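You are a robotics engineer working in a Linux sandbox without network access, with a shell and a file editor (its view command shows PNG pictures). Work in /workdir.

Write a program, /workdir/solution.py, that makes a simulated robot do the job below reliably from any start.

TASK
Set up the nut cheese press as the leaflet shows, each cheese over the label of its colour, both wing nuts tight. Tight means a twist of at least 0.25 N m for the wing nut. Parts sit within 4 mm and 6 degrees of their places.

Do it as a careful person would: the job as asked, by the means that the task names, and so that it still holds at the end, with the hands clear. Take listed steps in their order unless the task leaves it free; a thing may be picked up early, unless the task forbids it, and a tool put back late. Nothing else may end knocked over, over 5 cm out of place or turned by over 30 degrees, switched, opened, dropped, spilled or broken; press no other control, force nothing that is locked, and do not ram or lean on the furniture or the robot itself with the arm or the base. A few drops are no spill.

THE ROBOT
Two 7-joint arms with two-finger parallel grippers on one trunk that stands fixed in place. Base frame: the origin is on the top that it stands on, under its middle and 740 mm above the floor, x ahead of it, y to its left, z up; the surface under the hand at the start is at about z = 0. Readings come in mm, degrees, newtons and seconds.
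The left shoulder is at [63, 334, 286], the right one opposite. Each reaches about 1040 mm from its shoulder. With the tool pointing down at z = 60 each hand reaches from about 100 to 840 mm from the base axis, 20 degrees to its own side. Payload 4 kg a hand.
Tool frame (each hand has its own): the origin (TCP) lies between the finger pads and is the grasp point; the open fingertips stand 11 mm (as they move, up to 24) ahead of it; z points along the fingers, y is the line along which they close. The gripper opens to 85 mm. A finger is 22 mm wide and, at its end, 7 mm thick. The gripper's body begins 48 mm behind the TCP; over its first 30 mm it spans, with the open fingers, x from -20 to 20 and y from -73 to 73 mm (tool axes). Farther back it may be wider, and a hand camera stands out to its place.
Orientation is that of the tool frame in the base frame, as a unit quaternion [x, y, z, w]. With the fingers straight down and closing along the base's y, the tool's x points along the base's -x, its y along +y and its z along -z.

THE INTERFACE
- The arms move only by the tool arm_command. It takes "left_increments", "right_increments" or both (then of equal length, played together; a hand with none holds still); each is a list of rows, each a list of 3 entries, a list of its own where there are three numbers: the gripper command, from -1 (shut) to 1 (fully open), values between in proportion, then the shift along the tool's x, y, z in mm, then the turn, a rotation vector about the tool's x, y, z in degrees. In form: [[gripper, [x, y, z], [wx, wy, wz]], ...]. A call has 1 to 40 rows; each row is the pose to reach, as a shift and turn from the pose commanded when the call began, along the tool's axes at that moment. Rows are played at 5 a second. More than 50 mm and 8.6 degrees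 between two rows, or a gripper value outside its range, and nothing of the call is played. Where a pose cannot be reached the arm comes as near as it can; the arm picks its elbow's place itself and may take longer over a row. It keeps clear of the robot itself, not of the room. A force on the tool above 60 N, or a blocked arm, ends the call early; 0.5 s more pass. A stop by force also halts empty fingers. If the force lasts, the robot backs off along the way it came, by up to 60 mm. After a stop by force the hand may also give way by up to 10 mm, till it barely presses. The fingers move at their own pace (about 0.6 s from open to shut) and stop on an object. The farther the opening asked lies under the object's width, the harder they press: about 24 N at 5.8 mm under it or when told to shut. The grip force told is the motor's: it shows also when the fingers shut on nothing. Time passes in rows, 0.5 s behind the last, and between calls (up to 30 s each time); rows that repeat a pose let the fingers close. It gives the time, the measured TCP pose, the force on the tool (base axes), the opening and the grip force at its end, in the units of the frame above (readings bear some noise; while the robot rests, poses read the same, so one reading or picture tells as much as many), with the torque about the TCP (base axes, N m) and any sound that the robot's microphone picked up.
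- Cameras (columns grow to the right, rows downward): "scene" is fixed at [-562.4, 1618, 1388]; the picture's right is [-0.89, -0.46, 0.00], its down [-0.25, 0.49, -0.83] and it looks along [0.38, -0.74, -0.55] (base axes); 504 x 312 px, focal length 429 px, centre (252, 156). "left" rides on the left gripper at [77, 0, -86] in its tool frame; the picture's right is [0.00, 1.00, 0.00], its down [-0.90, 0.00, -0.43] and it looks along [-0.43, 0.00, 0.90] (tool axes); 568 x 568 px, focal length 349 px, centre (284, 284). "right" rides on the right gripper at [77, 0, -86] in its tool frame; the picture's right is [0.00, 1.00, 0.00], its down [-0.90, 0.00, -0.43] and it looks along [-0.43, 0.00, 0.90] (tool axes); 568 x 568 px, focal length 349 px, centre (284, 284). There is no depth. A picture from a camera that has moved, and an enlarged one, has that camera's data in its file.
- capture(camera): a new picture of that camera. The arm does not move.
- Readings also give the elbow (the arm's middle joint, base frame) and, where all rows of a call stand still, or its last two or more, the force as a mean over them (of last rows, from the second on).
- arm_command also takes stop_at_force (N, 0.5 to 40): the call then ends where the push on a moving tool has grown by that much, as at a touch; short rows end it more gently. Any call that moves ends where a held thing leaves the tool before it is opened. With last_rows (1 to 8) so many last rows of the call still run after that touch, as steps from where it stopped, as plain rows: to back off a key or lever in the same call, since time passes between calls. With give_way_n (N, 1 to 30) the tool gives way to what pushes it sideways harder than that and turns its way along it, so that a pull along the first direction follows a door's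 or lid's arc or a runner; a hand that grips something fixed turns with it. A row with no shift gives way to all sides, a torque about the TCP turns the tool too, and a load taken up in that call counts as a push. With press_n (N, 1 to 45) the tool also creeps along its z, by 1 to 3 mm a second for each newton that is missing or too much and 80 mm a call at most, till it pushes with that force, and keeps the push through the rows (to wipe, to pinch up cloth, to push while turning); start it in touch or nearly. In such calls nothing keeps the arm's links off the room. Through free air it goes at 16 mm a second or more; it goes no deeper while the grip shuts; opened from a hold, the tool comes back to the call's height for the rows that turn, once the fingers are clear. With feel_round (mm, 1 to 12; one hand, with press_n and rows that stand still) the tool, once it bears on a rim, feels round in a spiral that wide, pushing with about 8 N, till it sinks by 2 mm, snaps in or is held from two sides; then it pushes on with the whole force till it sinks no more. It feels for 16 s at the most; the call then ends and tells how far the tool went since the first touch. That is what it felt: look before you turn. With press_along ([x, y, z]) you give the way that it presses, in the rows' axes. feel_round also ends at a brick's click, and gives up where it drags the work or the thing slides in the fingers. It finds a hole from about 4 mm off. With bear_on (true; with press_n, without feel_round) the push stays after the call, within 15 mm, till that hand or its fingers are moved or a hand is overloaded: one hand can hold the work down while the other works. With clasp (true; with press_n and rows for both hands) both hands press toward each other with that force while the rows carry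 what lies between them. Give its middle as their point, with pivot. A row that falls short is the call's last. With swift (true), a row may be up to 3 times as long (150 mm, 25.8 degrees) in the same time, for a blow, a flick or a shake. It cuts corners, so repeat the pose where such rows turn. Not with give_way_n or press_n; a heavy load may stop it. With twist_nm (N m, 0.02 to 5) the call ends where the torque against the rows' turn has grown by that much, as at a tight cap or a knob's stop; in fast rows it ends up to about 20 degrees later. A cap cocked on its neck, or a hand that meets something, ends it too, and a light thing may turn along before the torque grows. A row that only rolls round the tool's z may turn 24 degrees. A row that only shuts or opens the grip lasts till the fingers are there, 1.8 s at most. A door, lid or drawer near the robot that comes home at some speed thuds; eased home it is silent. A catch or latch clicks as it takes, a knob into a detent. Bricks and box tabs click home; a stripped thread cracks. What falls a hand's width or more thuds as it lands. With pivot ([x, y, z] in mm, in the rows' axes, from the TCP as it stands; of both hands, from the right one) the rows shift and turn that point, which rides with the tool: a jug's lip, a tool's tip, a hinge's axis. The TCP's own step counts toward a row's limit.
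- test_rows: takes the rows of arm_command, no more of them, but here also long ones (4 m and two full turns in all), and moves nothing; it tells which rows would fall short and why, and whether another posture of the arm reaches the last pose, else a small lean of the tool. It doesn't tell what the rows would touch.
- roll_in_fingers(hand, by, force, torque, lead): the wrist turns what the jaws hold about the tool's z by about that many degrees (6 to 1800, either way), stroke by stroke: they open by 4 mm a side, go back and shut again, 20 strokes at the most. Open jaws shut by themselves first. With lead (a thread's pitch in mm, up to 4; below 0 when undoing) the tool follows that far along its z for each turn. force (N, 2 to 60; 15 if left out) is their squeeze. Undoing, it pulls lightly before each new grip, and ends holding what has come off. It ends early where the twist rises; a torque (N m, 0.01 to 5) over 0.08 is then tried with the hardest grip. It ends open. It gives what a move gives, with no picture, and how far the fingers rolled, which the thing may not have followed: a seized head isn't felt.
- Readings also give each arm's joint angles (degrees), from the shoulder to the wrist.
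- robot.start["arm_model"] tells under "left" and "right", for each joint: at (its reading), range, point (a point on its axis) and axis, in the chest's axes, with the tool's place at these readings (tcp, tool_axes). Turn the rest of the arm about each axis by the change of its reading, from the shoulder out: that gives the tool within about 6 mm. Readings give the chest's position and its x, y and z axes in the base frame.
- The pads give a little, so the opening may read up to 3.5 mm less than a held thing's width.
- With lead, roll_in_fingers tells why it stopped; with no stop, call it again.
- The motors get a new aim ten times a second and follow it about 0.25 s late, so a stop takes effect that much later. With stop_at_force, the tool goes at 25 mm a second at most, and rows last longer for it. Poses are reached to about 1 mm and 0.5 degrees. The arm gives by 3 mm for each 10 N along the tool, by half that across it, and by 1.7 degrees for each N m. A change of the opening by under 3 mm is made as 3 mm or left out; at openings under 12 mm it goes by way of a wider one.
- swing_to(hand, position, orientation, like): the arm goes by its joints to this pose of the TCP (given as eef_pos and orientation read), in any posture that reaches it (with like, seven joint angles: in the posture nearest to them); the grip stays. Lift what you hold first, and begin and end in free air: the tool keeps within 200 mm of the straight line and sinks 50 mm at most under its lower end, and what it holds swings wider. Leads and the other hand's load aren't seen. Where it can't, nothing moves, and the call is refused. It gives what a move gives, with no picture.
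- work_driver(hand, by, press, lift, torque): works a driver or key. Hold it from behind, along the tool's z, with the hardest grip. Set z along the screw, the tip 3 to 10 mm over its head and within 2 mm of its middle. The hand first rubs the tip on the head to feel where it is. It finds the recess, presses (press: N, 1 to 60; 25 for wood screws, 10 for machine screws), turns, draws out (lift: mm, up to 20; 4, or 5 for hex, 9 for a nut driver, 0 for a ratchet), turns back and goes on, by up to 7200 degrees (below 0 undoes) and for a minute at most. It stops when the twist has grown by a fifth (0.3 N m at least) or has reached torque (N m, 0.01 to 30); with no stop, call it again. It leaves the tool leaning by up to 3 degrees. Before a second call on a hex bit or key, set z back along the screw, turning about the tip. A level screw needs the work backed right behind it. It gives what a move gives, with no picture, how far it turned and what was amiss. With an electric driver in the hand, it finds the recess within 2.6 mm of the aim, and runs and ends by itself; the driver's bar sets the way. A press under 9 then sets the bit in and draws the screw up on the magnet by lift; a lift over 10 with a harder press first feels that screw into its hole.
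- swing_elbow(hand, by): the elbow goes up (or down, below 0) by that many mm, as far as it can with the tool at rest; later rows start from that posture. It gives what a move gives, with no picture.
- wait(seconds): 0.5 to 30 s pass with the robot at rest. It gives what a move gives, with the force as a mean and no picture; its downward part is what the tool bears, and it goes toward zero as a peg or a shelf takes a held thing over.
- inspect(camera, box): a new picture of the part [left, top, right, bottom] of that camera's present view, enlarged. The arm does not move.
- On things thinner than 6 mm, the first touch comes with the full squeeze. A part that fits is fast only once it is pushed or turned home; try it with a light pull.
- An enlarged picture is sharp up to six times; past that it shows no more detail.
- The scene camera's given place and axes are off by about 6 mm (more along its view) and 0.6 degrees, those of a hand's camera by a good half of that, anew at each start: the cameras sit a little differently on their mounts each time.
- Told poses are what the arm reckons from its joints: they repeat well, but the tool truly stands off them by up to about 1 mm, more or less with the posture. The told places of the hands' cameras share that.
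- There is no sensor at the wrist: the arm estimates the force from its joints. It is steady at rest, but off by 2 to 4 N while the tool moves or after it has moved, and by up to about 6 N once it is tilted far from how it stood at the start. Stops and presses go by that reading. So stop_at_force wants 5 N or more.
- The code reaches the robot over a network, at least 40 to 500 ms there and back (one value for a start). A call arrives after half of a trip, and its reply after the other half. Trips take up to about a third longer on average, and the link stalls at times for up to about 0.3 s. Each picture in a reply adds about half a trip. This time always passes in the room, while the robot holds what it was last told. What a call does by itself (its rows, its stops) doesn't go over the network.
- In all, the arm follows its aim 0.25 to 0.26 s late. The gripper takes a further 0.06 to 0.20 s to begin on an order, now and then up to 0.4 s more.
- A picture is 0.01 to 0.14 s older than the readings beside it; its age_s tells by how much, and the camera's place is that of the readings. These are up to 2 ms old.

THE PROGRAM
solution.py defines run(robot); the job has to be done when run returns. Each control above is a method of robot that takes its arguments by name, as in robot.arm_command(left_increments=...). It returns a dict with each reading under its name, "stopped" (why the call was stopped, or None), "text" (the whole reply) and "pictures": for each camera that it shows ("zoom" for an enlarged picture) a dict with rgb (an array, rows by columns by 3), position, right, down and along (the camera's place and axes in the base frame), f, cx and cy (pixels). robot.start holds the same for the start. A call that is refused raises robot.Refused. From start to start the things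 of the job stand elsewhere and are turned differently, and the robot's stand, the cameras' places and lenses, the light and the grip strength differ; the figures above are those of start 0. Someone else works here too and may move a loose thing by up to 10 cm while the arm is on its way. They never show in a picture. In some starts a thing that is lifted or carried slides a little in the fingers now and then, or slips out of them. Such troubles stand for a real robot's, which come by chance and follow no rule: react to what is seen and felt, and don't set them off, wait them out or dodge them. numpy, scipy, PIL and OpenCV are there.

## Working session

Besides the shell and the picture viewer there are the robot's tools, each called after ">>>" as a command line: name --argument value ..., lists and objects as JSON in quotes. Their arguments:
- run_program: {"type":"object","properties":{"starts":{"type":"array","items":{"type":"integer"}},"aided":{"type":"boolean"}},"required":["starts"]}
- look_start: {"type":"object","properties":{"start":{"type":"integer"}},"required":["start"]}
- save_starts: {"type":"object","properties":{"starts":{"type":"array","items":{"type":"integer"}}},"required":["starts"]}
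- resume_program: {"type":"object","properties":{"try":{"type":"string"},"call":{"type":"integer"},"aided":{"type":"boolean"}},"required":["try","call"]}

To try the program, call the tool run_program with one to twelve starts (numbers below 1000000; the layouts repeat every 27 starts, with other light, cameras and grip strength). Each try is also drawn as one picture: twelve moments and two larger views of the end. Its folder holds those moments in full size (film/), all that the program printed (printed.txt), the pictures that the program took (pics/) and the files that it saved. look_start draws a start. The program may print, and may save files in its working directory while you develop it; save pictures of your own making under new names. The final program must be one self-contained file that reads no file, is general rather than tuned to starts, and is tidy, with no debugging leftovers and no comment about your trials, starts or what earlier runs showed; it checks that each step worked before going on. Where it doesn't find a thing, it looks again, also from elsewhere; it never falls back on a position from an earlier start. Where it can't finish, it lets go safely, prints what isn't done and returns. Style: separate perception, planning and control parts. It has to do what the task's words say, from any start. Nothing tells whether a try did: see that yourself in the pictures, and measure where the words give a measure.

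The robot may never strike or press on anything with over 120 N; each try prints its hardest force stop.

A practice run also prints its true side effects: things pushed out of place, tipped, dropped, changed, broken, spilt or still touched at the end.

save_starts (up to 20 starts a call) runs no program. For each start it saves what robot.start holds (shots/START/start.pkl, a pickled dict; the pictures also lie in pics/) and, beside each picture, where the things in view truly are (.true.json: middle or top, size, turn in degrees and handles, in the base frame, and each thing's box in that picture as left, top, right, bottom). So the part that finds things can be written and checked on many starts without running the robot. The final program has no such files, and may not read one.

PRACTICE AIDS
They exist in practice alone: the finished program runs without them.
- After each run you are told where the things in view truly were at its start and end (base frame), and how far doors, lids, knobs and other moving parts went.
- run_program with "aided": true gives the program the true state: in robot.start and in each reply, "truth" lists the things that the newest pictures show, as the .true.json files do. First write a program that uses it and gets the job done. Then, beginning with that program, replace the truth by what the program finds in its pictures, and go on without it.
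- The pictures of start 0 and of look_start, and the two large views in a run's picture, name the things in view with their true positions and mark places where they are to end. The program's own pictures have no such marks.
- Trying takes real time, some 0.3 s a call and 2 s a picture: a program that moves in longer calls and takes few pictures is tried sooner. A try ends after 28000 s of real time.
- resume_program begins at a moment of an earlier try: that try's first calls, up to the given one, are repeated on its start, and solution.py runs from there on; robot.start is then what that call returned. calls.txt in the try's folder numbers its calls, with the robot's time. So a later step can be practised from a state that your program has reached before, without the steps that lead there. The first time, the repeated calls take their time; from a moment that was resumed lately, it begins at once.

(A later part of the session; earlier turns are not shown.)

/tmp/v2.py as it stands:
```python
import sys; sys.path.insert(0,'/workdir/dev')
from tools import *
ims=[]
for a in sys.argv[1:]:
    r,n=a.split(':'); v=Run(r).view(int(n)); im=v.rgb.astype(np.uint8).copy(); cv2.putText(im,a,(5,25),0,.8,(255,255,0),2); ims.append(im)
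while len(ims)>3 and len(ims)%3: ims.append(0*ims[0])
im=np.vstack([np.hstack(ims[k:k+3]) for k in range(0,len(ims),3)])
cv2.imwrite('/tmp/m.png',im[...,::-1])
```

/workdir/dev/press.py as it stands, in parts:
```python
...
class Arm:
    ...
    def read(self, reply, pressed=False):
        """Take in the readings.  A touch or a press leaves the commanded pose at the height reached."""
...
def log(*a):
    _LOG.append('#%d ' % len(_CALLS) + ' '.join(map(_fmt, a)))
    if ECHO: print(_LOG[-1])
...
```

View /tmp/m.png

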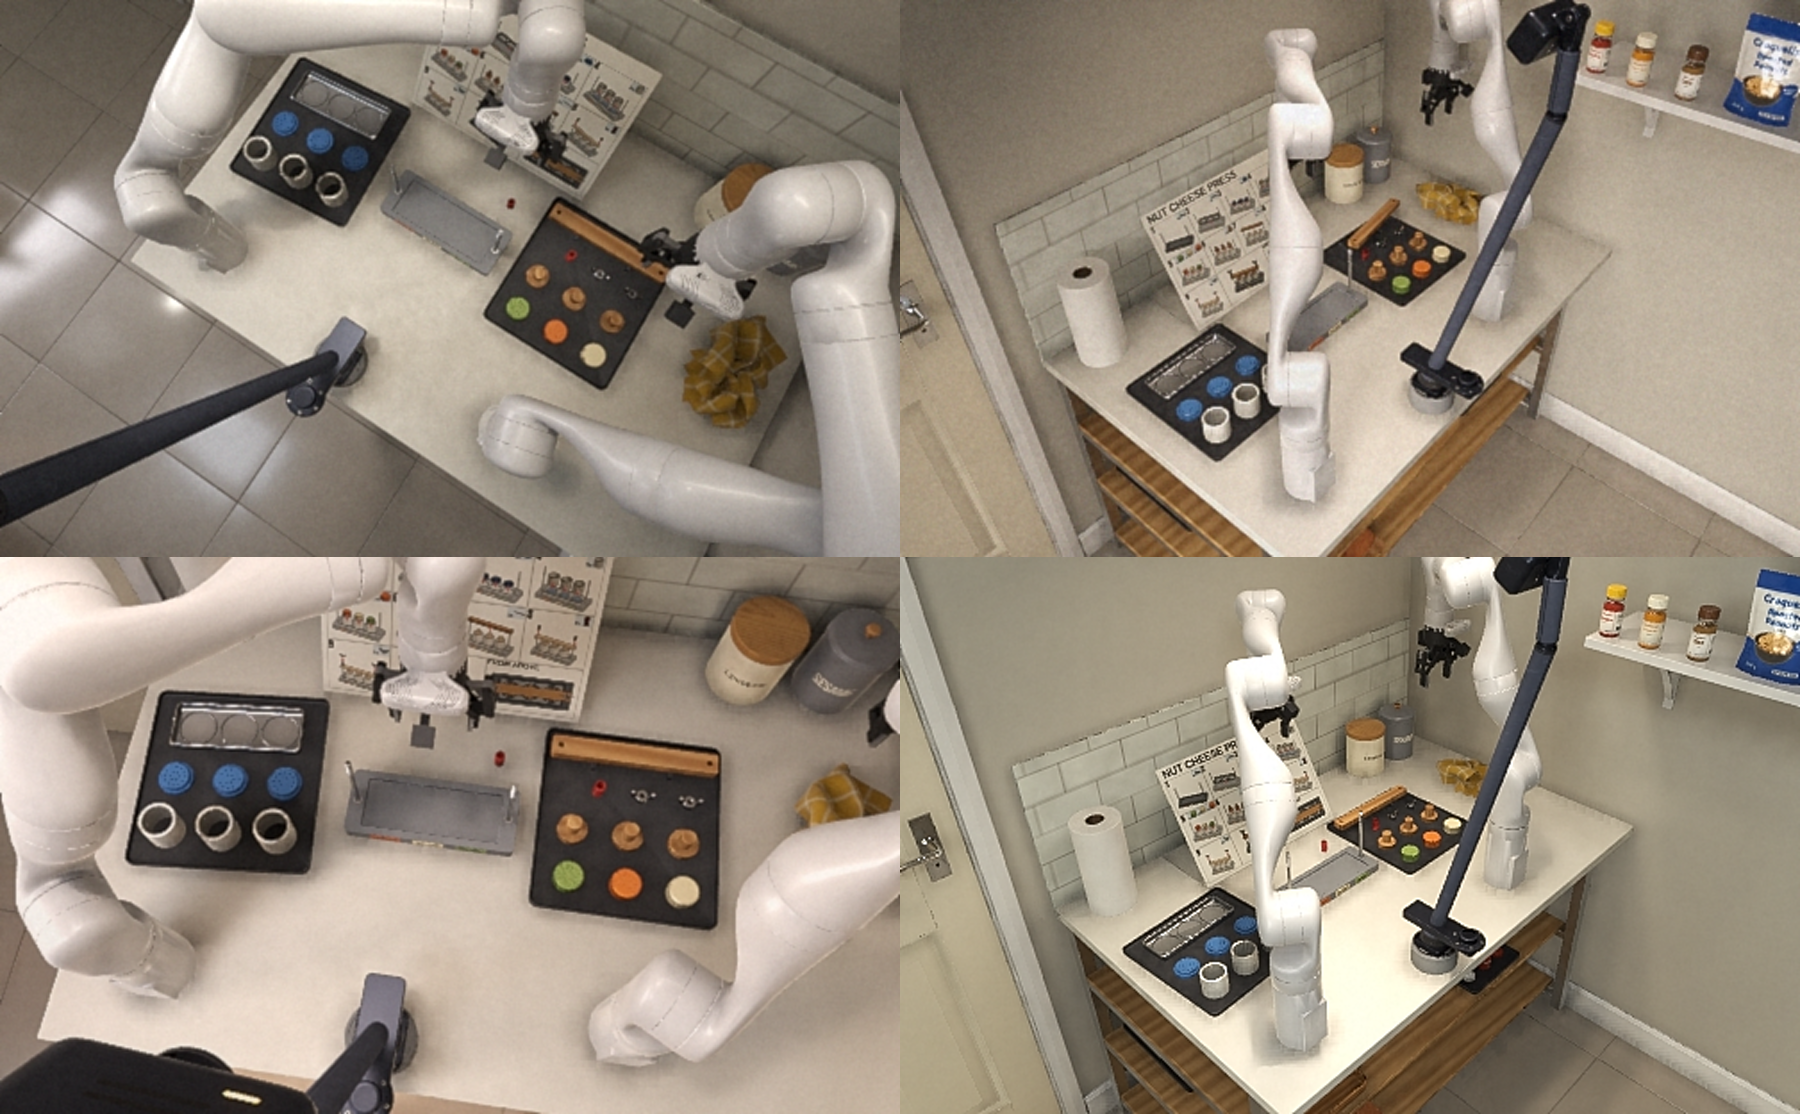

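```bash
cd /workdir; python /tmp/v2.py 024_start57:21 024_start57:26 024_start57:42; grep -v "peak\| find " runs/024_start57/log.txt | sed -n '75,200p' | cut -c1-250
```

```text
#60 entry [-0.14  0.89 -8.52] -0.15
#61    l t=220.0 n=4 [344.3 -20.4  43.6 270.6  -0.2  -0.5] e [-0.82 -0.73  6.73] [-0.5 -0.3  0.2] w 76.00 40.00 F [ 0.7  0.1 -2.3] Tz -0.06 sw -6 q7 -131 stop_at_force stopped in row 4 (left hand): the force on the tool changed by as much as was aske
#61 seat drip pan [ 0.86 -0.01 -7.42] [ 0.7  0.1 -2.3]
#62 held drip pan 0.65 [ 0.58 -0.02  0.17] [-0.    0.11  0.  ] | err [ 0.8  0.6 -0.2] tilt 0
#63    l t=240.7 n=2 [345.1 -21.1  42.9 270.1  -0.2  -0.3] e [-0.02 -1.43 -0.7 ] [-0.5 -0.2 -0.4] w 76.00 40.20 F [ 0.1 -1.1  5.1] Tz -0.05 sw -7 q7 -129 press_n press_along feel_round the left tool went since the first touch: [-0.3, -0.7, -0.4]
#63 MISHAP the drip pan does not go on
#64    l t=252.1 n=33 [221.9 -18.9  33.3  90.3  -0.8  -0.2] e [-0.6   0.11 -3.05] [-0.9 -0.6 -0. ] w 76.00 40.50 F [-0.2  0.   0.9] Tz -0.06 sw 18 q7 -10 
#65 elbow 3.89
#66    l t=255.6 n=5 [222.5 -17.4  32.6  90.   -0.5  -0. ] e [-0.    1.61 16.25] [-0.5 -0.4 -0.4] w 76.00 39.90 F [-0.7  0.6 -0.1] Tz -0.07 sw 4 q7 19 stop_at_force stopped in row 3 (left hand): the force on the tool changed by as much as was asked; 
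#67    l t=257.3 n=4 [222.6 -17.6  87.3  90.5  -0.2   0.3] e [ 0.1   1.41 -0.3 ] [-0.2 -0.1  0.1] w 85.30 0.10 F [ 0.8 -0.2  0. ] Tz -0.04 sw 5 q7 20 
#68    l t=259.1 n=4 [221.3 -42.  156.2  90.   -0.1  -0.2] e [-0.77  1.49 -1.07] [-0.1 -0.2  0. ] w 85.30 0.10 F [ 1.9  0.5 -0.2] Tz -0.07 sw 5 q7 19 
#70    l t=263.5 n=16 [243.6  -4.3 156.7 210.   -0.4  -0.2] e [-0.12  1.69 -0.57] [-0.4 -0.2  0. ] w 85.30 0.10 F [ 0.7  0.4 -0.8] Tz -0.09 sw -7 q7 -80 
#71 check drip pan 0.09 [ 0.78 -0.09 -0.1 ] 0.97 | err [128.5  -0.3  18.4] tilt 0
#71 fallen drip pan [218.07 -18.49  10.55] 0.74 [218.27 -19.92   7.16] 0.76 True flat 0.74 [218.36 -19.98   8.55] True
#71 fallen drip pan [206.07 -26.49  10.55] 0.66 [217.78 -21.55   5.46] 4.38 True flat 0.74 [218.36 -19.98   8.55] False
#71 fallen drip pan [322.07 -22.49  10.55] 0.52 [325.91 -24.15  14.69] 2.54 False flat 0.23 [318.81 -23.93  31.75] False
#71 fallen drip pan [282.07  41.51  10.55] 0.47 [285.92  42.89   6.46] 2.18 False flat 0.14 [287.52  42.18  31.75] False
#71 sought drip pan 0.74 [218.36 -19.98   8.55] 0.00 | err [ 0.4  0.  -0.4] tilt 0
#71 grasp drip pan 4.60 [218.42 -18.46  21.13  87.68  -6.     0.24]
#72    l t=296.6 n=19 [218.6 -16.8 127.6  87.6  -6.2   0.1] e [ 0.18  1.66 -0.81] [-0.2 -0.1 -0.1] w 85.30 0.20 F [0.8 1.7 1.2] Tz 0.04 sw 5 q7 28 
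#73 follow drip pan 0.73 [218.22 -19.81   0.  ] [-0.14  0.17  0.  ] | err [ 0.2  0.2 -0.4] tilt 0 87.63
#74    l t=298.5 n=2 [218.2 -18.4  46.8  87.6  -6.2   0.3] e [ 0.1   1.55 -1.14] [-0.2  0.  -0.2] w 85.30 0.10 F [ 1.2  0.6 -0.3] Tz 0.00 sw 5 q7 26 
#75    l t=300.5 n=6 [218.1 -18.4  26.9  87.6  -6.3   0.1] e [-0.09  1.44  4.63] [-0.3 -0.1 -0.2] w 85.30 0.10 F [0.  0.7 0. ] Tz 0.02 sw 5 q7 25 stop_at_force stopped in row 6 (left hand): the force on the tool changed by as much as was asked; the c
#75 MISHAP the fingers met something at the drip pan
#76    l t=301.7 n=2 [218.5 -18.4  56.9  87.6  -6.3   0.1] e [0.31 1.44 0.  ] [-0.3 -0.1 -0.2] w 85.30 0.20 F [ 0.1 -0.4 -1.1] Tz -0.04 sw 5 q7 25 
#77    l t=303.6 n=5 [218.2 -43.2 153.2  90.2  -0.3  -0.2] e [-0.02  1.61  0.35] [-0.3 -0.2  0.2] w 85.30 0.00 F [ 1.9  0.5 -1.2] Tz 0.04 sw 5 q7 18 
#79    l t=308.1 n=16 [239.6  -5.4 153.  210.1  -0.4  -0.1] e [-0.27  1.91  0.15] [-0.4 -0.1  0.1] w 85.30 0.10 F [1.4 0.  0.4] Tz 0.00 sw -7 q7 -81 
#80 check drip pan 0.09 [-0.29 -0.66 -0.53] 1.83 | err [127.3  -0.9  18. ] tilt 0
#80 fallen drip pan [218.22 -19.81  10.55] 0.75 [218.24 -20.04   7.88] 0.18 True flat 0.74 [218.37 -20.12   8.55] True
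#80 fallen drip pan [206.22 -27.81  10.55] 0.67 [217.87 -21.69   5.5 ] 4.52 True flat 0.74 [218.37 -20.16   8.55] False
#80 fallen drip pan [218.22 -35.81  10.55] 0.72 [218.15 -21.78   6.59] 0.92 True flat 0.74 [218.37 -20.27   8.55] False
#80 fallen drip pan [334.22 -19.81  10.55] 0.47 [326.48 -23.95  12.2 ] 11.62 False flat 0.21 [323.96 -25.12  31.75] True
#80 sought drip pan 0.74 [218.37 -20.12   8.55] 0.00 | err [ 0.4 -0.1 -0.4] tilt 0
#80 grasp drip pan 4.60 [218.43 -18.6   21.13  87.67  -6.     0.24]
#81    l t=339.7 n=19 [218.3 -17.2 128.   87.6  -6.1   0.2] e [-0.13  1.4  -0.41] [-0.1 -0.  -0.1] w 85.30 0.10 F [ 1.  -1.1 -0.8] Tz 0.00 sw 5 q7 27 
#82 follow drip pan 0.71 [218.15 -20.13   0.  ] [-0.22 -0.01  0.  ] | err [ 0.2 -0.1 -0.4] tilt 0 87.72
#83    l t=341.6 n=2 [218.7 -18.7  47.2  87.6  -6.    0.1] e [ 0.35  1.32 -0.34] [-0.  -0.1 -0.2] w 85.30 0.10 F [ 1.1  0.5 -0.9] Tz 0.02 sw 6 q7 25 
#84    l t=343.6 n=6 [217.2 -18.2  21.7  87.4  -6.2  -0. ] e [-0.66  1.73  0.23] [-0.2 -0.3 -0.4] w 85.30 0.10 F [-2.  -0.1  0.4] Tz 0.01 sw 5 q7 24 stop_at_force
#85    l t=345.4 n=1 [218.1 -18.7  22.3  87.9  -6.2  -0. ] e [0.24 1.23 0.83] [-0.2 -0.3  0.1] w 76.00 40.20 F [ 0.1 -2.1  2.6] Tz 0.10 sw 5 q7 24 
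#86    l t=348.9 n=8 [346.3 -16.9  62.6  90.3  -6.4  -0.4] e [0.67 1.71 0.09] [-0.2 -0.1  0. ] w 76.00 40.00 F [-0.2  0.3 -3.3] Tz -0.10 sw 7 q7 38 
#87 held drip pan 0.62 [-0.13  0.08  1.72] [-0.    0.61 -0.  ] | err [ 0.3 -0.5 -1.9] tilt 0
#87 follow slab 0.48 [348.22 -19.49   0.  ] [2.52 0.54 0.  ] | err [22.2  4.5 -0.3] tilt 0 90.29
#88    l t=354.2 n=1 [345.4 -19.1  52.7  90.3  -6.4  -0.4] e [0.42 0.97 0.57] [-0.2 -0.1  0.1] w 76.00 40.10 F [ 0.4 -0.8 -1.9] Tz -0.03 sw 7 q7 38 
#88 entry [ 0.25  0.74 -9.68] -0.03
#89    l t=355.9 n=4 [345.9 -18.2  46.4  90.3  -6.4  -0.4] e [0.67 1.13 5.95] [-0.2 -0.1  0.1] w 76.00 40.00 F [ 1.4  0.4 -1.9] Tz 0.02 sw 7 q7 38 stop_at_force stopped in row 4 (left hand): the force on the tool changed by as much as was asked; the 
#89 seat drip pan [-0.25 -0.16 -5.38] [ 1.4  0.4 -1.9]
#90 held drip pan 0.61 [-0.36 -0.04  0.05] [ 0.   -0.25  0.  ] | err [-0.  -0.4 -2.2] tilt 0
#91    l t=360.7 n=2 [346.3 -17.4  64.2  90.3  -6.4  -0.4] e [ 0.64  1.6  -0.12] [-0.6 -0.1  0. ] w 76.00 40.10 F [-0.1  0.9 -2.6] Tz -0.02 sw 7 q7 38 
#92 held drip pan 0.62 [ 0.37 -0.11  0.27] [-0.   0.1 -0. ] | err [ 0.5 -0.  -2.6] tilt 0
#92 follow slab 0.50 [348.13 -19.52   0.  ] [2.42 0.52 0.  ] | err [22.1  4.5 -0.3] tilt 0 90.31
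#93    l t=366.0 n=1 [345.3 -18.8  52.6  90.3  -6.4  -0.4] e [ 0.44  1.13 -0.05] [-0.6 -0.1  0.1] w 76.00 40.20 F [-0.1 -0.5 -2. ] Tz 0.04 sw 7 q7 38 
#93 entry [ 0.2   0.47 -9.27] -0.03
#94    l t=367.7 n=4 [345.3 -18.7  46.2  90.3  -6.4  -0.4] e [0.24 0.76 4.82] [-0.6 -0.1  0.1] w 76.00 39.80 F [ 1.  -0.1 -2.6] Tz 0.01 sw 7 q7 37 stop_at_force stopped in row 4 (left hand): the force on the tool changed by as much as was asked; the 
#94 seat drip pan [ 0.2   0.37 -4.87] [ 1.  -0.1 -2.6]
#95 held drip pan 0.61 [ 0.06  0.03 -0.6 ] [ 0.   -0.11  0.  ] | err [ 0.5 -0.3 -2. ] tilt 0
#96    l t=388.6 n=2 [350.2 -19.4  45.9  91.6  -6.3  -0.4] e [ 5.14  0.06 -0.3 ] [-0.5  0.   1.3] w 76.00 40.90 F [-0.9  3.3  7.3] Tz 0.28 sw 7 q7 36 press_n press_along feel_round the left tool went since the first touch: [4.5, -0.4, -0.3]
#97    l t=389.9 n=2 [345.5 -19.1  59.8  91.1  -5.5  -0.4] e [-0.08 -0.51 -4.15] [0.3 0.  0.8] w 76.00 40.50 F [ 0.9 -0.6 -2.5] Tz 0.05 sw 7 q7 36 
#98 held drip pan 0.62 [ 0.01  0.06 -0.02] [-0.    0.24 -0.  ] | err [ 0.6 -0.5 -2.4] tilt 1
#98 follow slab 0.40 [349.13 -21.01   0.  ] [ 3.42 -0.97  0.  ] | err [23.1  2.  -0.3] tilt 0 90.78
#98 MISHAP the press is not where it was
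#99    l t=398.0 n=8 [221.9 -21.8  38.7  90.8  -5.9  -1.1] e [-0.04 -3.19 -2.07] [-0.3 -0.7  0.7] w 76.00 40.70 F [2.  0.6 3. ] Tz -0.04 sw 4 q7 20 
#100    l t=399.4 n=5 [220.8 -21.7  35.5  90.4  -5.5  -0.7] e [-1.14 -3.09 14.73] [ 0.1 -0.4  0.3] w 76.00 39.90 F [-0.9 -0.4 -1.8] Tz -0.07 sw 5 q7 20 stop_at_force stopped in row 3 (left hand): the force on the tool changed by as much as was asked;
#101    l t=401.3 n=4 [221.3 -21.   90.5  90.9  -5.5  -0.7] e [-0.64 -2.39  0.  ] [ 0.1 -0.3  0.7] w 85.30 0.20 F [ 0.1  0.1 -0.8] Tz -0.03 sw 5 q7 21 
#102    l t=403.7 n=7 [345.7 -46.6 175.6  90.7   0.2   0. ] e [-0.   -1.56 -0.32] [ 0.2 -0.   0.7] w 85.30 0.00 F [ 1.7  0.3 -0.1] Tz 0.09 sw 6 q7 32 
#104    l t=408.1 n=16 [322.9  -9.8 175.8 -29.4   0.2  -0.4] e [-1.15 -2.26 -0.12] [ 0.2 -0.4  0.6] w 85.30 0.10 F [ 2.   0.7 -1.2] Tz 0.01 sw 21 q7 136 
#105 elbow 4.60
#106 sought slab 0.70 [325.94 -23.4   77.75] 0.00 | err [-0.1 -0.4 -0.2] tilt 0
#107    l t=414.1 n=5 [198.1 -13.4 156.2 -29.2   0.2  -0.4] e [-1.21 -2.83 -0.57] [ 0.2 -0.4  0.8] w 85.30 0.10 F [ 1.6  0.8 -0.6] Tz 0.06 sw 5 q7 136 
#109    l t=418.5 n=16 [220.3 -51.  155.9  90.6   0.   -0.3] e [-0.66 -2.93 -0.87] [ 0.  -0.3  0.6] w 85.30 0.00 F [ 0.1 -0.3 -0.8] Tz 0.00 sw -8 q7 32 
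#110 check drip pan 0.22 [-3.09 -1.94  1.22] 3.02 | err [104.4  -0.2  19.8] tilt 0
#110 fallen drip pan [216.96 -27.07  10.55] 0.75 [217.79 -25.31   8.54] 0.42 True flat 0.76 [217.74 -25.34   8.55] True
#110 fallen drip pan [220.96 -39.07  10.55] 0.54 [217.61 -28.76   8.7 ] 10.39 False flat 0.71 [217.73 -26.46   8.55] True
#110 fallen drip pan [212.96 -91.07  10.55] 0.51 [215.98 -90.96   8.7 ] 0.80 False flat 0.31 [216.23 -91.53  21.55] True
#110 fallen drip pan [280.96  36.93  10.55] 0.52 [285.29  38.35   5.36] 1.71 False flat 0.15 [279.34  37.56  31.75] False
#110 sought drip pan 0.76 [217.74 -25.34   8.55] 0.00 | err [-0.3 -0.3 -0.4] tilt 0
#110 grasp drip pan inf False
#110 grasp drip pan inf False
#110 grasp drip pan inf False
#110 grasp drip pan 21.81 [214.65 -28.27  28.31  88.53  11.69 -12.3 ]
#111    l t=446.2 n=5 [213.6 -30.9 134.9  89.2  12.1 -12.5] e [-1.05 -2.63 -0.69] [ 0.3 -0.3  0.6] w 85.30 0.00 F [ 0.9  1.4 -1.8] Tz 0.08 sw -13 q7 17 
#112 follow drip pan 0.72 [217.32 -27.25   0.  ] [-0.41 -1.91  0.  ] | err [-0.7 -2.3 -0.4] tilt 0 88.42
#113    l t=448.4 n=2 [215.4 -29.9  54.8  88.6  12.3 -12.6] e [ 0.11 -2.36 -0.21] [ 0.6 -0.3  0.9] w 85.30 0.00 F [-0.3 -0.2 -2.5] Tz 0.07 sw -14 q7 16 
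#114    l t=450.3 n=6 [213.9 -30.1  27.8  88.7  12.1 -12.5] e [-0.22 -2.29 -0.72] [ 0.3 -0.2  0.9] w 85.30 0.10 F [ 0.7  0.1 -1.5] Tz 0.12 sw -14 q7 16 stop_at_force
#115    l t=451.5 n=1 [213.7 -30.2  28.1  88.5  12.  -12.5] e [-0.42 -2.39 -0.42] [ 0.4 -0.2  0.8] w 69.10 0.20 F [ 0.6  0.  -0.9] Tz 0.13 sw -14 q7 16 
#115 MISHAP the fingers missed the drip pan
#116    l t=453.0 n=3 [213.6 -30.1  57.7  88.5  12.  -12.5] e [-0.52 -2.29 -0.82] [ 0.4 -0.2  0.8] w 85.30 0.00 F [ 0.6  0.9 -1.9] Tz 0.11 sw -14 q7 17 
#117    l t=455.3 n=7 [217.4 -55.3 152.6  90.5   0.1  -0.4] e [ 0.08 -3.05 -0.25] [ 0.1 -0.4  0.5] w 85.30 0.00 F [ 0.7  0.7 -1.6] Tz 0.00 sw -7 q7 31 
#119    l t=459.8 n=16 [238.1 -17.5 151.9 210.7   0.3  -0.3] e [-0.87 -2.75 -0.95] [ 0.3 -0.3  0.7] w 85.30 0.00 F [ 0.2 -0.3 -1.4] Tz 0.06 sw -25 q7 -64 
#120 elbow -15.03
#121 fallen drip pan [225.32 -27.25  10.55] 0.68 [222.24 -25.52   7.26] 0.36 True flat 0.29 [224.69 -25.62  31.75] True
#121 fallen drip pan [221.32 -39.25  10.55] 0.67 [221.35 -26.87   6.71] 3.75 True flat 0.73 [221.31 -25.51   8.55] True
#121 fallen drip pan [289.32  32.75  10.55] 0.51 [289.23  37.41   6.77] 1.28 False flat 0.14 [291.18  37.52  31.75] True
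#121 fallen drip pan [221.32 -15.25  10.55] 0.71 [221.31 -25.     7.52] 4.65 True flat 0.74 [221.31 -25.26   8.55] True
#121 sought drip pan 0.74 [221.31 -25.26   8.55] 0.00 | err [ 0.3 -0.3 -0.4] tilt 0
#122    l t=483.5 n=1 [242.2 -15.5 152.2 210.7   0.3  -0.2] e [-0.76 -2.74 -0.65] [ 0.3 -0.2  0.7] w 85.30 0.10 F [ 0.7 -0.7 -1.8] Tz 0.07 sw -15 q7 -74 
#124    l t=488.0 n=16 [221.4 -53.7 151.9  90.5   0.2  -0.1] e [ 0.09 -3.44 -0.95] [ 0.2 -0.1  0.5] w 85.30 0.10 F [ 1.6  0.3 -1.1] Tz -0.03 sw -0 q7 24 
#125 check drip pan 0.28 [-1.75 -0.09 -4.09] 0.51 | err [103.1   1.5  14.5] tilt 0
#125 fallen drip pan [221.31 -25.26  10.55] 0.74 [221.31 -24.96   7.04] 1.37 True flat 0.75 [221.32 -25.06   8.55] True
#125 fallen drip pan [209.31 -29.26  10.55] 0.68 [220.98 -26.15   4.92] 2.29 True flat 0.75 [221.32 -25.08   8.55] True
#125 fallen drip pan [217.31 -93.26  10.55] 0.53 [218.97 -91.41   8.46] 1.46 False flat 0.28 [218.64 -94.46  21.55] True
#125 fallen drip pan [289.31  30.74  10.55] 0.51 [288.56  37.32   5.73] 1.85 False flat 0.13 [290.25  29.6   31.75] False
#125 sought drip pan 0.75 [221.32 -25.08   8.55] 0.00 | err [ 0.3 -0.1 -0.4] tilt 0
#125 grasp drip pan inf False
#125 grasp drip pan inf False
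#125 grasp drip pan inf False
#125 grasp drip pan 23.18 [218.22 -27.98  28.31  88.12  11.6  -12.39]
#126    l t=518.3 n=5 [217.4 -31.  134.9  88.7  12.2 -12.5] e [-0.82 -3.02 -0.69] [ 0.5 -0.2  0.6] w 85.30 0.10 F [ 0.4 -0.1 -1.3] Tz 0.08 sw -4 q7 7 
#127 follow drip pan 0.70 [220.63 -25.31   0.  ] [-0.69 -0.24  0.  ] | err [-0.4 -0.3 -0.4] tilt 0 88.05
#128    l t=520.5 n=2 [217.6 -27.1  54.5  88.2  12.1 -12.8] e [-0.74 -1.9  -0.51] [ 0.5 -0.4  0.8] w 85.30 0.00 F [ 0.4  0.8 -1. ] Tz 0.00 sw -5 q7 5 
#129    l t=522.4 n=6 [218.4 -28.8  27.4  88.3  11.9 -12.8] e [ 0.13 -2.49 -1.42] [ 0.3 -0.4  0.8] w 85.30 0.00 F [ 2.   0.6 -1.5] Tz 0.09 sw -6 q7 4 stop_at_force
#130    l t=523.5 n=1 [218.1 -28.7  27.6  88.2  11.9 -12.6] e [-0.17 -2.39 -1.22] [ 0.3 -0.3  0.8] w 69.50 0.60 F [ 0.5  0.5 -2.2] Tz 0.07 sw -6 q7 4 
#130 MISHAP the fingers missed the drip pan
#131    l t=525.1 n=3 [218.2 -28.9  57.9  88.3  11.9 -12.7] e [-0.07 -2.59 -0.92] [ 0.2 -0.4  0.8] w 85.30 0.10 F [ 0.9  0.3 -1.3] Tz 0.06 sw -5 q7 5 
#132    l t=527.4 n=7 [220.4 -53.4 152.7  90.4   0.2  -0.4] e [-0.23 -3.09 -0.15] [ 0.2 -0.4  0.4] w 85.30 0.10 F [ 0.6 -0.4 -1.7] Tz 0.05 sw -1 q7 24 
#134    l t=531.9 n=16 [241.2 -15.8 152.6 210.7   0.3  -0.3] e [-1.08 -2.99 -0.25] [ 0.3 -0.3  0.7] w 85.30 0.00 F [ 0.5  1.2 -2.4] Tz -0.02 sw -14 q7 -75 
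#135 fallen drip pan [228.63 -25.31  10.55] 0.70 [226.9  -23.96   7.07] 1.55 True flat 0.73 [226.24 -24.05   8.55] True
#135 fallen drip pan [224.63 -37.31  10.55] 0.60 [225.64 -27.53   6.79] 1.44 True flat 0.71 [226.15 -25.88   8.55] True
#135 fallen drip pan [296.63  38.69  10.55] 0.53 [297.16  36.46   1.89] 3.25 False flat 0.14 [298.45  36.21  31.75] False
#135 fallen drip pan [292.63  26.69  10.55] 0.53 [297.17  36.03   2.13] 3.11 False flat 0.13 [300.05  36.19  31.75] False
#135 sought drip pan 0.73 [226.24 -24.05   8.55] 0.00 | err [ 0.2 -0.1 -0.4] tilt 0
#136    l t=556.6 n=1 [247.  -14.4 152.8 210.6   0.2  -0.2] e [-0.89 -2.85 -0.05] [ 0.2 -0.2  0.6] w 85.30 0.10 F [-0.3 -0.5 -1.4] Tz -0.03 sw -14 q7 -74 
#138    l t=561.1 n=16 [225.7 -52.  151.9  90.6   0.4  -0.1] e [-0.54 -2.95 -0.95] [ 0.4 -0.1  0.6] w 85.30 0.00 F [ 0.7 -0.5  0.5] Tz 0.07 sw -1 q7 25 
#139 check drip pan 0.27 [-1.51 -0.22 -4.39] 0.63 | err [98.3  0.4 14.2] tilt 0
#139 fallen drip pan [226.24 -24.05  10.55] 0.75 [226.29 -23.79   7.19] 0.78 True flat 0.75 [226.43 -23.92   8.55] True
#139 fallen drip pan [238.24 -20.05  10.55] 0.47 [232.28 -24.98   7.97] 7.12 True flat 0.57 [228.68 -24.56   8.55] True
#139 fallen drip pan [222.24 -92.05  10.55] 0.52 [221.35 -89.85   9.32] 2.23 False flat 0.23 [224.35 -89.38  31.75] True
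```

View /tmp/m.png

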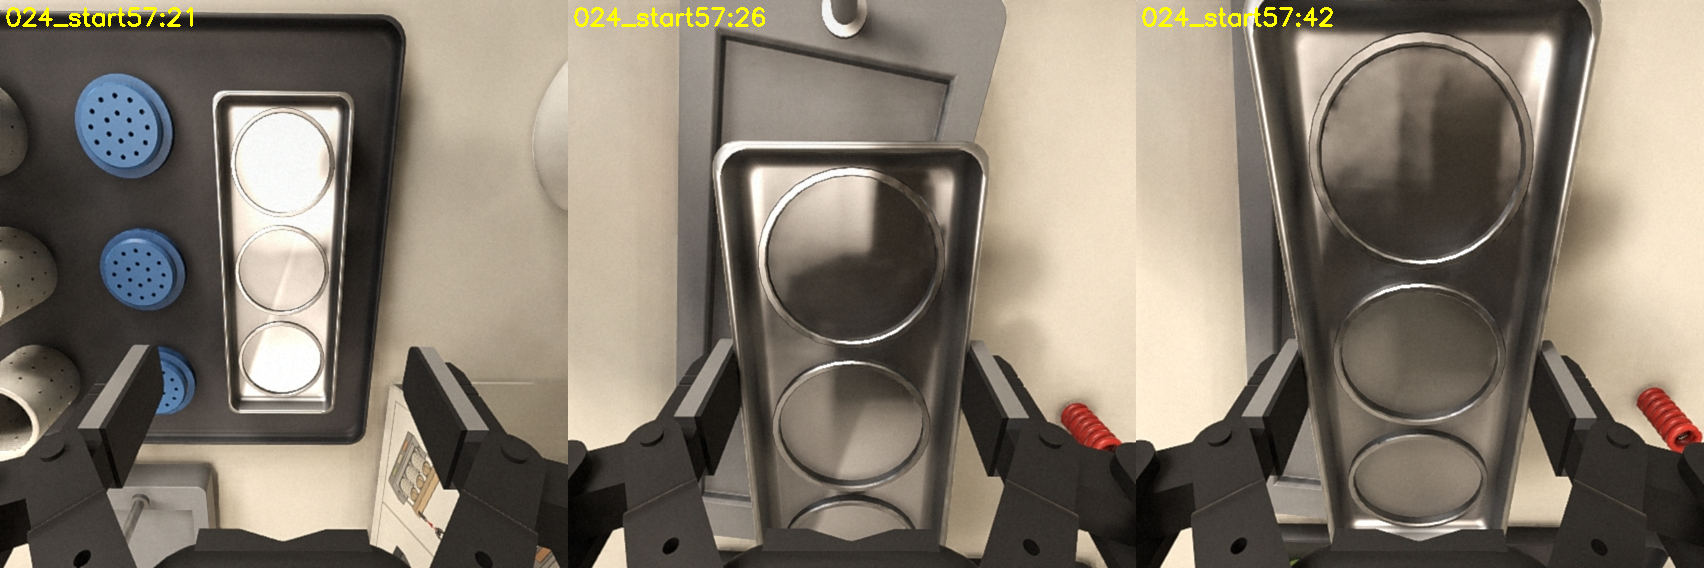

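```bash
cd /workdir; python - <<'E'
import glob,re,numpy as np
np.set_printoptions(precision=1,suppress=True)
tot=0
for f in sorted(glob.glob('runs/0*_start*/log.txt')):
    n=int(f.split('/')[1][:3])
    if n not in (9,10,11,12,13,14,24): continue
    L=open(f).read().split('\n')
    for k,l in enumerate(L):
        m=re.match(r'#(\d+) held (\D+) ([\d.]+) \[(.*?)\] \[(.*?)\](.*)',l)
        if m:
            tot+=1
            d=np.array(m[4].split(),float); t=np.array(m[5].split(),float)
            if np.linalg.norm(d)>2.5 or float(m[3])<0.42 or np.linalg.norm(t)>4: print(f.split('/')[1],m[1],m[2],m[3],d,t,m[6])
        if 'MISHAP' in l and 'slipped' in l or 'MISHAP' in l and 'left the' in l: print('    ',f.split('/')[1],l[:110])
print(tot)
E
```

```text
009_start3 82 mould 0.82 [ 0.1  0.2 -4.6] [-1.8  1.1  0. ] 
009_start3 149 plunger 0.55 [ 0.8  1.7 -1.7] [ 2.5 -0.8 -0. ] 
009_start3 151 plunger 0.58 [-0.3 -1.1 -2.8] [ 1.1 -0.2 -0. ] 
009_start3 162 plunger 0.43 [ 1.   3.4 -1. ] [ 0.2 -0.1 -0. ] 
010_start0 114 cheese 0.50 [-1.2  0.2  2.2] [ 0.2 -0.4 -0. ]  | err [ 0.1 -0.3 -1.8] tilt 0
     010_start10 #171 MISHAP stopped in row 7 (right hand): the held thing left the tool; the commanded pose is now the measure
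     010_start10 #195 MISHAP stopped in row 6 (right hand): the held thing left the tool; the commanded pose is now the measure
     010_start10 #299 MISHAP the wing nut slipped out
     010_start15 #24 MISHAP stopped in row 19 (left hand): the held thing left the tool; the commanded pose is now the measured
010_start15 48 drip pan 0.15 [-0.1  0.1 12.1] [-0.   8.6 -0. ]  | err [  0.9  44.  -67.2] tilt 44
010_start15 51 drip pan 0.15 [-0.2  0.1 11.3] [-0.  7. -0.]  | err [  0.5  42.8 -68.3] tilt 45
010_start15 53 drip pan 0.12 [ 0.2  0.  12.2] [-0.   0.5 -0. ]  | err [ -0.3  43.6 -69. ] tilt 45
010_start15 56 drip pan 0.17 [-0.1  0.  11.7] [-0.   7.3 -0. ]  | err [  0.4  42.9 -68.7] tilt 45
010_start15 59 drip pan 0.15 [-0.1  0.  11.3] [-0.   8.1 -0. ]  | err [ -0.6  44.1 -67.9] tilt 45
010_start15 62 drip pan 0.16 [0.2 0.  8.8] [-0.   8.3 -0. ]  | err [  0.   42.6 -66.3] tilt 45
     010_start16 #37 MISHAP stopped in row 13 (left hand): the held thing left the tool; the commanded pose is now the measured
010_start16 171 plunger 0.65 [0.3 0.3 7.3] [ 0.6  0.1 -0. ]  | err [-0.2  0.3  0. ] tilt 0
010_start16 219 wing nut 0.64 [-0.6 -0.4 -2.8] [-0.   0.1 -0.3]  
010_start17 111 cheese 0.58 [ 0.6 -0.2  7. ] [ 0.2 -0.3 -0. ]  | err [-0.1  0.3 -0.5] tilt 0
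010_start17 327 wing nut 0.61 [-1.7 -0.4 -3.3] [ 0.   0.2 -1.4]  | err [0.1 0.3 0.4] tilt 0
010_start17 353 wing nut 0.67 [-0.2 -0.3  0.2] [-0.1 -6.1 -0.1]  | err [0.5 1.5 0.9] tilt 1
     010_start3 #55 MISHAP stopped in row 16 (left hand): the held thing left the tool; the commanded pose is now the measured
010_start3 206 spring 0.54 [-0.4  0.3  1.4] [-4.9  8.6 -0. ]  | err [-1.9 -0.9 -4.7] tilt 13
010_start5 291 wing nut 0.62 [0.2 0.2 0.1] [ 0.  -6.9  0.4]  
010_start9 144 plunger 0.32 [1.7 0.1 8.1] [ 6.3  3.6 -0. ]  | err [0.4 7.5 3.5] tilt 14
010_start9 147 plunger 0.32 [0.2 0.  6.1] [-0.1 -0.1  0. ]  | err [0.4 6.6 4.1] tilt 16
010_start9 149 plunger 0.30 [ 0.3 -0.   8.4] [ 5.8  3.3 -0. ]  | err [0.2 6.5 1.7] tilt 16
010_start9 152 plunger 0.35 [-0.7 -0.   8.6] [ 5.3  3.1 -0. ]  | err [1.5 6.4 2.1] tilt 16
010_start9 155 plunger 0.53 [-2.6 -0.4  6.6] [-0.3 -0.2  0. ]  | err [-1.6  1.8  1.7] tilt 0
     011_start15 #36 MISHAP stopped in row 24 (left hand): the held thing left the tool; the commanded pose is now the measured
011_start15 199 spring 0.53 [-1.1 -1.3  3.8] [-2.4  0.6  0.1]  | err [-0.5  0.7 -1.5] tilt 0
011_start15 203 spring 0.50 [-0.1  0.5 -1.1] [-7.3 12.6  0.5]  | err [-1.4  0.5  0.6] tilt 0
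011_start15 226 spring 0.61 [-1.2 -0.2  2.4] [0.5 1.7 0. ]  | err [-13.4 223.6  60.3] tilt 0
011_start18 201 spring 0.48 [-1.3 -0.2  4.5] [0.1 0.  0. ]  | err [ 0.3  2.  -5.3] tilt 0
011_start18 208 spring 0.48 [-1.  -0.   2.6] [0.5 0.3 0. ]  | err [  0.2  -2.1 -10.6] tilt 5
011_start18 212 spring 0.63 [-8.3 -0.   7.6] [11.2  6.5  0. ]  | err [  0.5  -9.3 -22.2] tilt 17
011_start20 25 drip pan 0.60 [0.2 0.  9.5] [0.  3.1 0. ]  | err [0.9 1.7 1. ] tilt 5
011_start20 28 drip pan 0.70 [-1.5  0.2  3.5] [0.1 8.3 0. ]  | err [0.4 1.  1.1] tilt 9
011_start20 31 drip pan 0.62 [-3.1 -0.1  4. ] [0.1 7.6 0. ]  | err [0.9 0.5 0.6] tilt 9
011_start20 82 drain plate 0.38 [1.4 0.2 1.7] [12.3 -7.4 -0.9]  | err [ 2.2  5.  -2. ] tilt 1
     011_start20 #83 MISHAP stopped in row 3 (left hand): the held thing left the tool; the commanded pose is now the measured 
     011_start20 #260 MISHAP stopped in row 1 (right hand): the held thing left the tool; the commanded pose is now the measure
011_start9 215 spring 0.53 [-0.2  0.   0.8] [-3.8  6.7 -0. ]  | err [-135.5  -69.9  148.6] tilt 0
011_start9 227 spring 0.56 [-0.6 -0.5  2.8] [-0.2  0.4  0. ]  | err [-1.7  0.7 -3.3] tilt 1
011_start9 231 spring 0.44 [-2.1 -0.2  6. ] [-7.5 13.1  0.1]  | err [-6.8 -0.7 -9.8] tilt 22
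011_start9 234 spring 0.50 [-2.4  0.   8.3] [-4.5  7.8  0. ]  | err [ -5.2  -0.4 -20.7] tilt 22
011_start9 236 spring 0.61 [-1.2 -0.2 -0.6] [-3.5  6.1  0. ]  | err [ -2.1  -1.9 -19.4] tilt 15
011_start9 238 spring 0.66 [-3.8 -0.1  6.2] [ 0. -0. -0.]  | err [ -1.    1.6 -27.1] tilt 8
011_start9 250 wing nut 0.48 [ 0.2 -0.9 -0.2] [4.1 0.1 1.2]  
011_start9 259 wing nut 0.31 [ 0.7 -0.8 -0.6] [4.2 7.8 1.7]  
011_start9 266 wing nut 0.31 [ 0.4 -0.3 -1.3] [ 4.5 13.6 -1.9]  
     012_start13 #44 MISHAP stopped in row 3 (left hand): the held thing left the tool; the commanded pose is now the measured 
     012_start19 #58 MISHAP the drain plate slipped out
012_start20 29 drip pan 0.55 [-0.1  0.4  2.5] [-0.   0.6  0. ]  | err [ 0.9  0.9 -2.8] tilt 1
012_start20 94 mould 0.74 [1.  0.1 3.5] [0.1 0.4 0. ]  | err [ 0.8  0.7 -0.1] tilt 0
     012_start20 #129 MISHAP stopped in row 5 (right hand): the held thing left the tool; the commanded pose is now the measure
012_start23 206 spring 0.51 [ 0.9 -0.3 -0.8] [-1.8  6.7  0. ]  | err [ 13.8 219.   63.2] tilt 0
012_start23 208 spring 0.57 [-1.8 -0.3  2.3] [ 1.7 -6.2 -0. ]  | err [ 10.2 217.9  59. ] tilt 0
012_start26 26 drip pan 0.64 [-0.1  0.2  5.3] [-0.  -0.4 -0. ]  | err [0.4 1.  0. ] tilt 0
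     012_start26 #155 MISHAP stopped in row 5 (right hand): the held thing left the tool; the commanded pose is now the measure
     012_start26 #283 MISHAP stopped in row 4 (right hand): the held thing left the tool; the commanded pose is now the measure
     013_start27 #213 MISHAP stopped in row 8 (right hand): the held thing left the tool; the commanded pose is now the measure
013_start28 97 mould 0.71 [ 0.1  0.1 -0.4] [ 3.4  6.  -0. ]  | err [-0.7  0.8 -0.2] tilt 7
013_start28 205 spring 0.57 [ 0.9  0.1 -0.6] [-6.2 10.6 -0. ]  | err [-3.8 -0.7 -4.8] tilt 12
013_start28 209 spring 0.63 [1.8 0.  0.7] [-8.1 14.  -0. ]  | err [-2.4  0.1 -5.2] tilt 19
013_start28 223 spring 0.59 [-1.2 -0.1  2.8] [-0.  -0.1  0. ]  | err [-2.4  0.4 -4.1] tilt 0
013_start29 188 bar 0.68 [0.1 0.3 3.2] [-0.   0.3 -0. ]  | err [ 0.2  0.7 -0.6] tilt 1
013_start29 242 wing nut 0.57 [1.2 0.4 2.5] [-0.  -0.1  0.7]  
013_start30 183 bar 0.72 [ 0.2 -0.1 -0.3] [-0.  -4.7 -0. ]  | err [-0.4  0.4 -0.6] tilt 4
013_start30 197 spring 0.65 [ 0.6 -0.1 -1.3] [-6.7 -1.8  0. ]  | err [ 0.3  0.3 -0.9] tilt 6
013_start31 209 bar 0.54 [ 0.2 -0.1 -1.2] [-0.  -6.2  0. ]  | err [-0.8  0.7 -2.8] tilt 0
013_start31 211 bar 0.50 [-0.  -0.3  0. ] [ 0.   5.4 -0. ]  | err [-0.8  0.8 -3.1] tilt 3
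013_start32 231 wing nut 0.63 [1.4 0.3 2.4] [-0.  -0.7 -0.2]  
013_start33 71 mould 0.71 [-2.   1.9 -0.2] [-0.  -0.1  0. ]  | err [ 1.6  0.1 -1.1] tilt 0
013_start33 149 plunger 0.71 [-0.3  0.3  4.3] [ 0.7 -0.4  0. ]  | err [ 0.5  0.2 -0.2] tilt 0
013_start33 195 spring 0.61 [-1.7  0.2  2.5] [-0.7  1.2 -0. ]  | err [-132.9 -261.7  177.3] tilt 0
013_start33 202 spring 0.66 [ 1.4 -0.1 -1.4] [-5.6  9.7 -0. ]  | err [-130.1 -261.6  180.7] tilt 0
     013_start34 #71 MISHAP stopped in row 13 (left hand): the held thing left the tool; the commanded pose is now the measured
013_start34 172 plunger 0.65 [ 0.2 -0.3  4.3] [ 0.9  0.5 -0. ]  | err [ 1.2 -1.2 -0.8] tilt 0
013_start35 196 bar 0.66 [-1.3  0.1 -0.5] [0.  4.2 0. ]  | err [-0.3 -0.8 -0.9] tilt 0
013_start35 234 bar 0.67 [ 0.4  0.1 -1.6] [-0.   5.5 -0. ]  | err [-0.5  1.5  0.1] tilt 4
013_start36 106 cheese 0.51 [-1.3  0.1  2.2] [-4.4  7.5  0.1]  | err [-0.1 -0.5 -3. ] tilt 0
013_start36 108 cheese 0.57 [-1.1  0.1  0.2] [ 4.1 -7.  -0. ]  | err [-0.6 -1.4 -2.9] tilt 9
     013_start36 #144 MISHAP stopped in row 7 (right hand): the held thing left the tool; the commanded pose is now the measure
013_start36 205 cheese 0.53 [-1.1  1.1  2.7] [  7.7 -10.2   2.6]  | err [ 1.4 -1.1 -1.5] tilt 12
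013_start36 240 plunger 0.57 [1.2 0.5 7.4] [ 0.5 -0.   0. ]  | err [0.7 0.7 0.1] tilt 1
013_start36 267 plunger 0.40 [ 2.3 -1.5 17.8] [ 0.  -4.1 -0. ]  | err [  1.4  -1.2 -10.6] tilt 20
013_start36 270 plunger 0.38 [ 2.1 -0.6  4.3] [-7.3  3.4 -0.2]  | err [ 0.8 -1.1  0.9] tilt 32
013_start36 272 plunger 0.38 [ 1.9 -0.1  5.5] [-14.3  -1.9   0.7]  | err [ 0.5 -0.3 -0. ] tilt 33
013_start36 275 plunger 0.33 [ 2.9 -1.2  3.9] [-7.9 -7.2  0.1]  | err [ 1.1 -0.2  0.3] tilt 42
013_start36 278 plunger 0.24 [-0.4 -1.7  6.9] [ 0.5 -5.3 -0. ]  | err [ 0.4  3.9 -4.5] tilt 51
013_start36 348 wing nut 0.46 [-0.5  0.3 -0.8] [ 0.  -7.   0.6]  
013_start37 200 spring 0.54 [-2.   0.3  2.8] [0.7 1.3 0. ]  | err [-129.  -197.5  177.5] tilt 0
014_start40 36 spring 0.70 [1.  0.4 3.2] [-14.2  -3.8  -0. ]  | err [-1.5  0.2  0. ] tilt 90
     014_start40 #38 MISHAP stopped in row 22 (right hand): the held thing left the tool; the commanded pose is now the measure
014_start41 37 spring 0.61 [-0.7 -0.   1.5] [-12.9  -3.5   0.1]  | err [-127.5 -471.2   -5.7] tilt 0
014_start42 36 spring 0.48 [ 0.5  0.2 -1.1] [7.8 2.1 0.1]  | err [66.8 47.1 -6.3] tilt 0
014_start43 35 spring 0.07 [-0.1  0.2  0.6] [ 0.1 -0.2 -0.6]  | err [ -78.2 -612.2   -9.5] tilt 0
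014_start47 35 spring 0.62 [-0.2  2.4  0.9] [ 0.3 -0.9 -1.3]  | err [ -31.7 -127.3   -7.7] tilt 0
014_start48 37 spring 0.53 [-0.3 -0.6  0.7] [-8.1  2.2  0. ]  | err [-249.8  -66.9   -8.6] tilt 0
014_start49 36 spring 0.57 [1.7 0.6 1.6] [6.5 1.8 0. ]  | err [ 0.4  0.5 -2.3] tilt 90
014_start50 46 spring 0.49 [-0.2 -0.3 -0.2] [ 7.9 -2.1  0.1]  | err [-234.  114.   -6.] tilt 0
024_start51 189 bar 0.74 [ 0.1  0.2 -2.1] [0. 4. 0.]  | err [ 0.8 -0.4 -0.8] tilt 1
     024_start52 #59 MISHAP stopped in row 5 (left hand): the held thing left the tool; the commanded pose is now the measured 
024_start52 210 spring 0.45 [ 0.5  0.4 -2. ] [3.1 5.4 0. ]  | err [ 1.3 -0.8  1.2] tilt 0
024_start52 212 spring 0.56 [-2.   0.4  3. ] [-3.  -5.1 -0. ]  | err [-0.4 -1.1 -1.5] tilt 7
024_start52 234 spring 0.63 [ 1.6  1.4 -0.3] [ 2.3  4.6 -0.2]  | err [ 1.6 -1.9 -0.2] tilt 0
024_start52 263 wing nut 0.58 [-1.3  0.1  0.1] [ 0.   6.4 -0.5]  | err [ 1.2 -0.5 -0.3] tilt 0
024_start53 94 mould 0.75 [1.7 0.  5.2] [-0.6 -2.2  0. ]  | err [ 0.4 -0.4  0.1] tilt 3
024_start53 128 cheese 0.66 [ 0.7 -0.   2.6] [0.1 0.1 0. ]  | err [ 0.2 -1.4 -1.1] tilt 0
024_start53 163 plunger 0.25 [ 2.6 -1.6 15. ] [-3.3 -8.6  0.1]  | err [-6.6 11.1 -5.7] tilt 53
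     024_start56 #37 MISHAP stopped in row 4 (left hand): the held thing left the tool; the commanded pose is now the measured 
024_start56 93 mould 0.51 [ 2.6  0.2 13.7] [-0.6  0.6  0. ]  | err [-0.5 -0.1 -0.3] tilt 3
024_start56 211 spring 0.62 [0.2 0.1 4.5] [-0.8 -1.4 -0. ]  | err [-1.6  0.8 -2.8] tilt 2
024_start56 242 wing nut 0.57 [0.1 0.1 1.4] [-0.   6.7 -0. ]  
024_start57 26 drip pan 0.27 [-0.2 -0.  -0.3] [0.  0.3 0. ]  | err [-0.1 30.1 -1.1] tilt 1
     024_start58 #52 MISHAP stopped in row 7 (left hand): the held thing left the tool; the commanded pose is now the measured 
024_start58 120 cheese 0.54 [ 0.2 -0.1  6.1] [ 0.2 -0.3 -0. ]  | err [-1.  -0.2 -0.8] tilt 0
024_start58 164 plunger 0.67 [-0.9 -0.6 15.2] [ 0.5 -0.3  0. ]  | err [-1.2  0.2 -0.2] tilt 1
024_start60 215 wing nut 0.55 [-0.6 -0.1  0.3] [ 0.1 -6.6  1.1]  
1080
```

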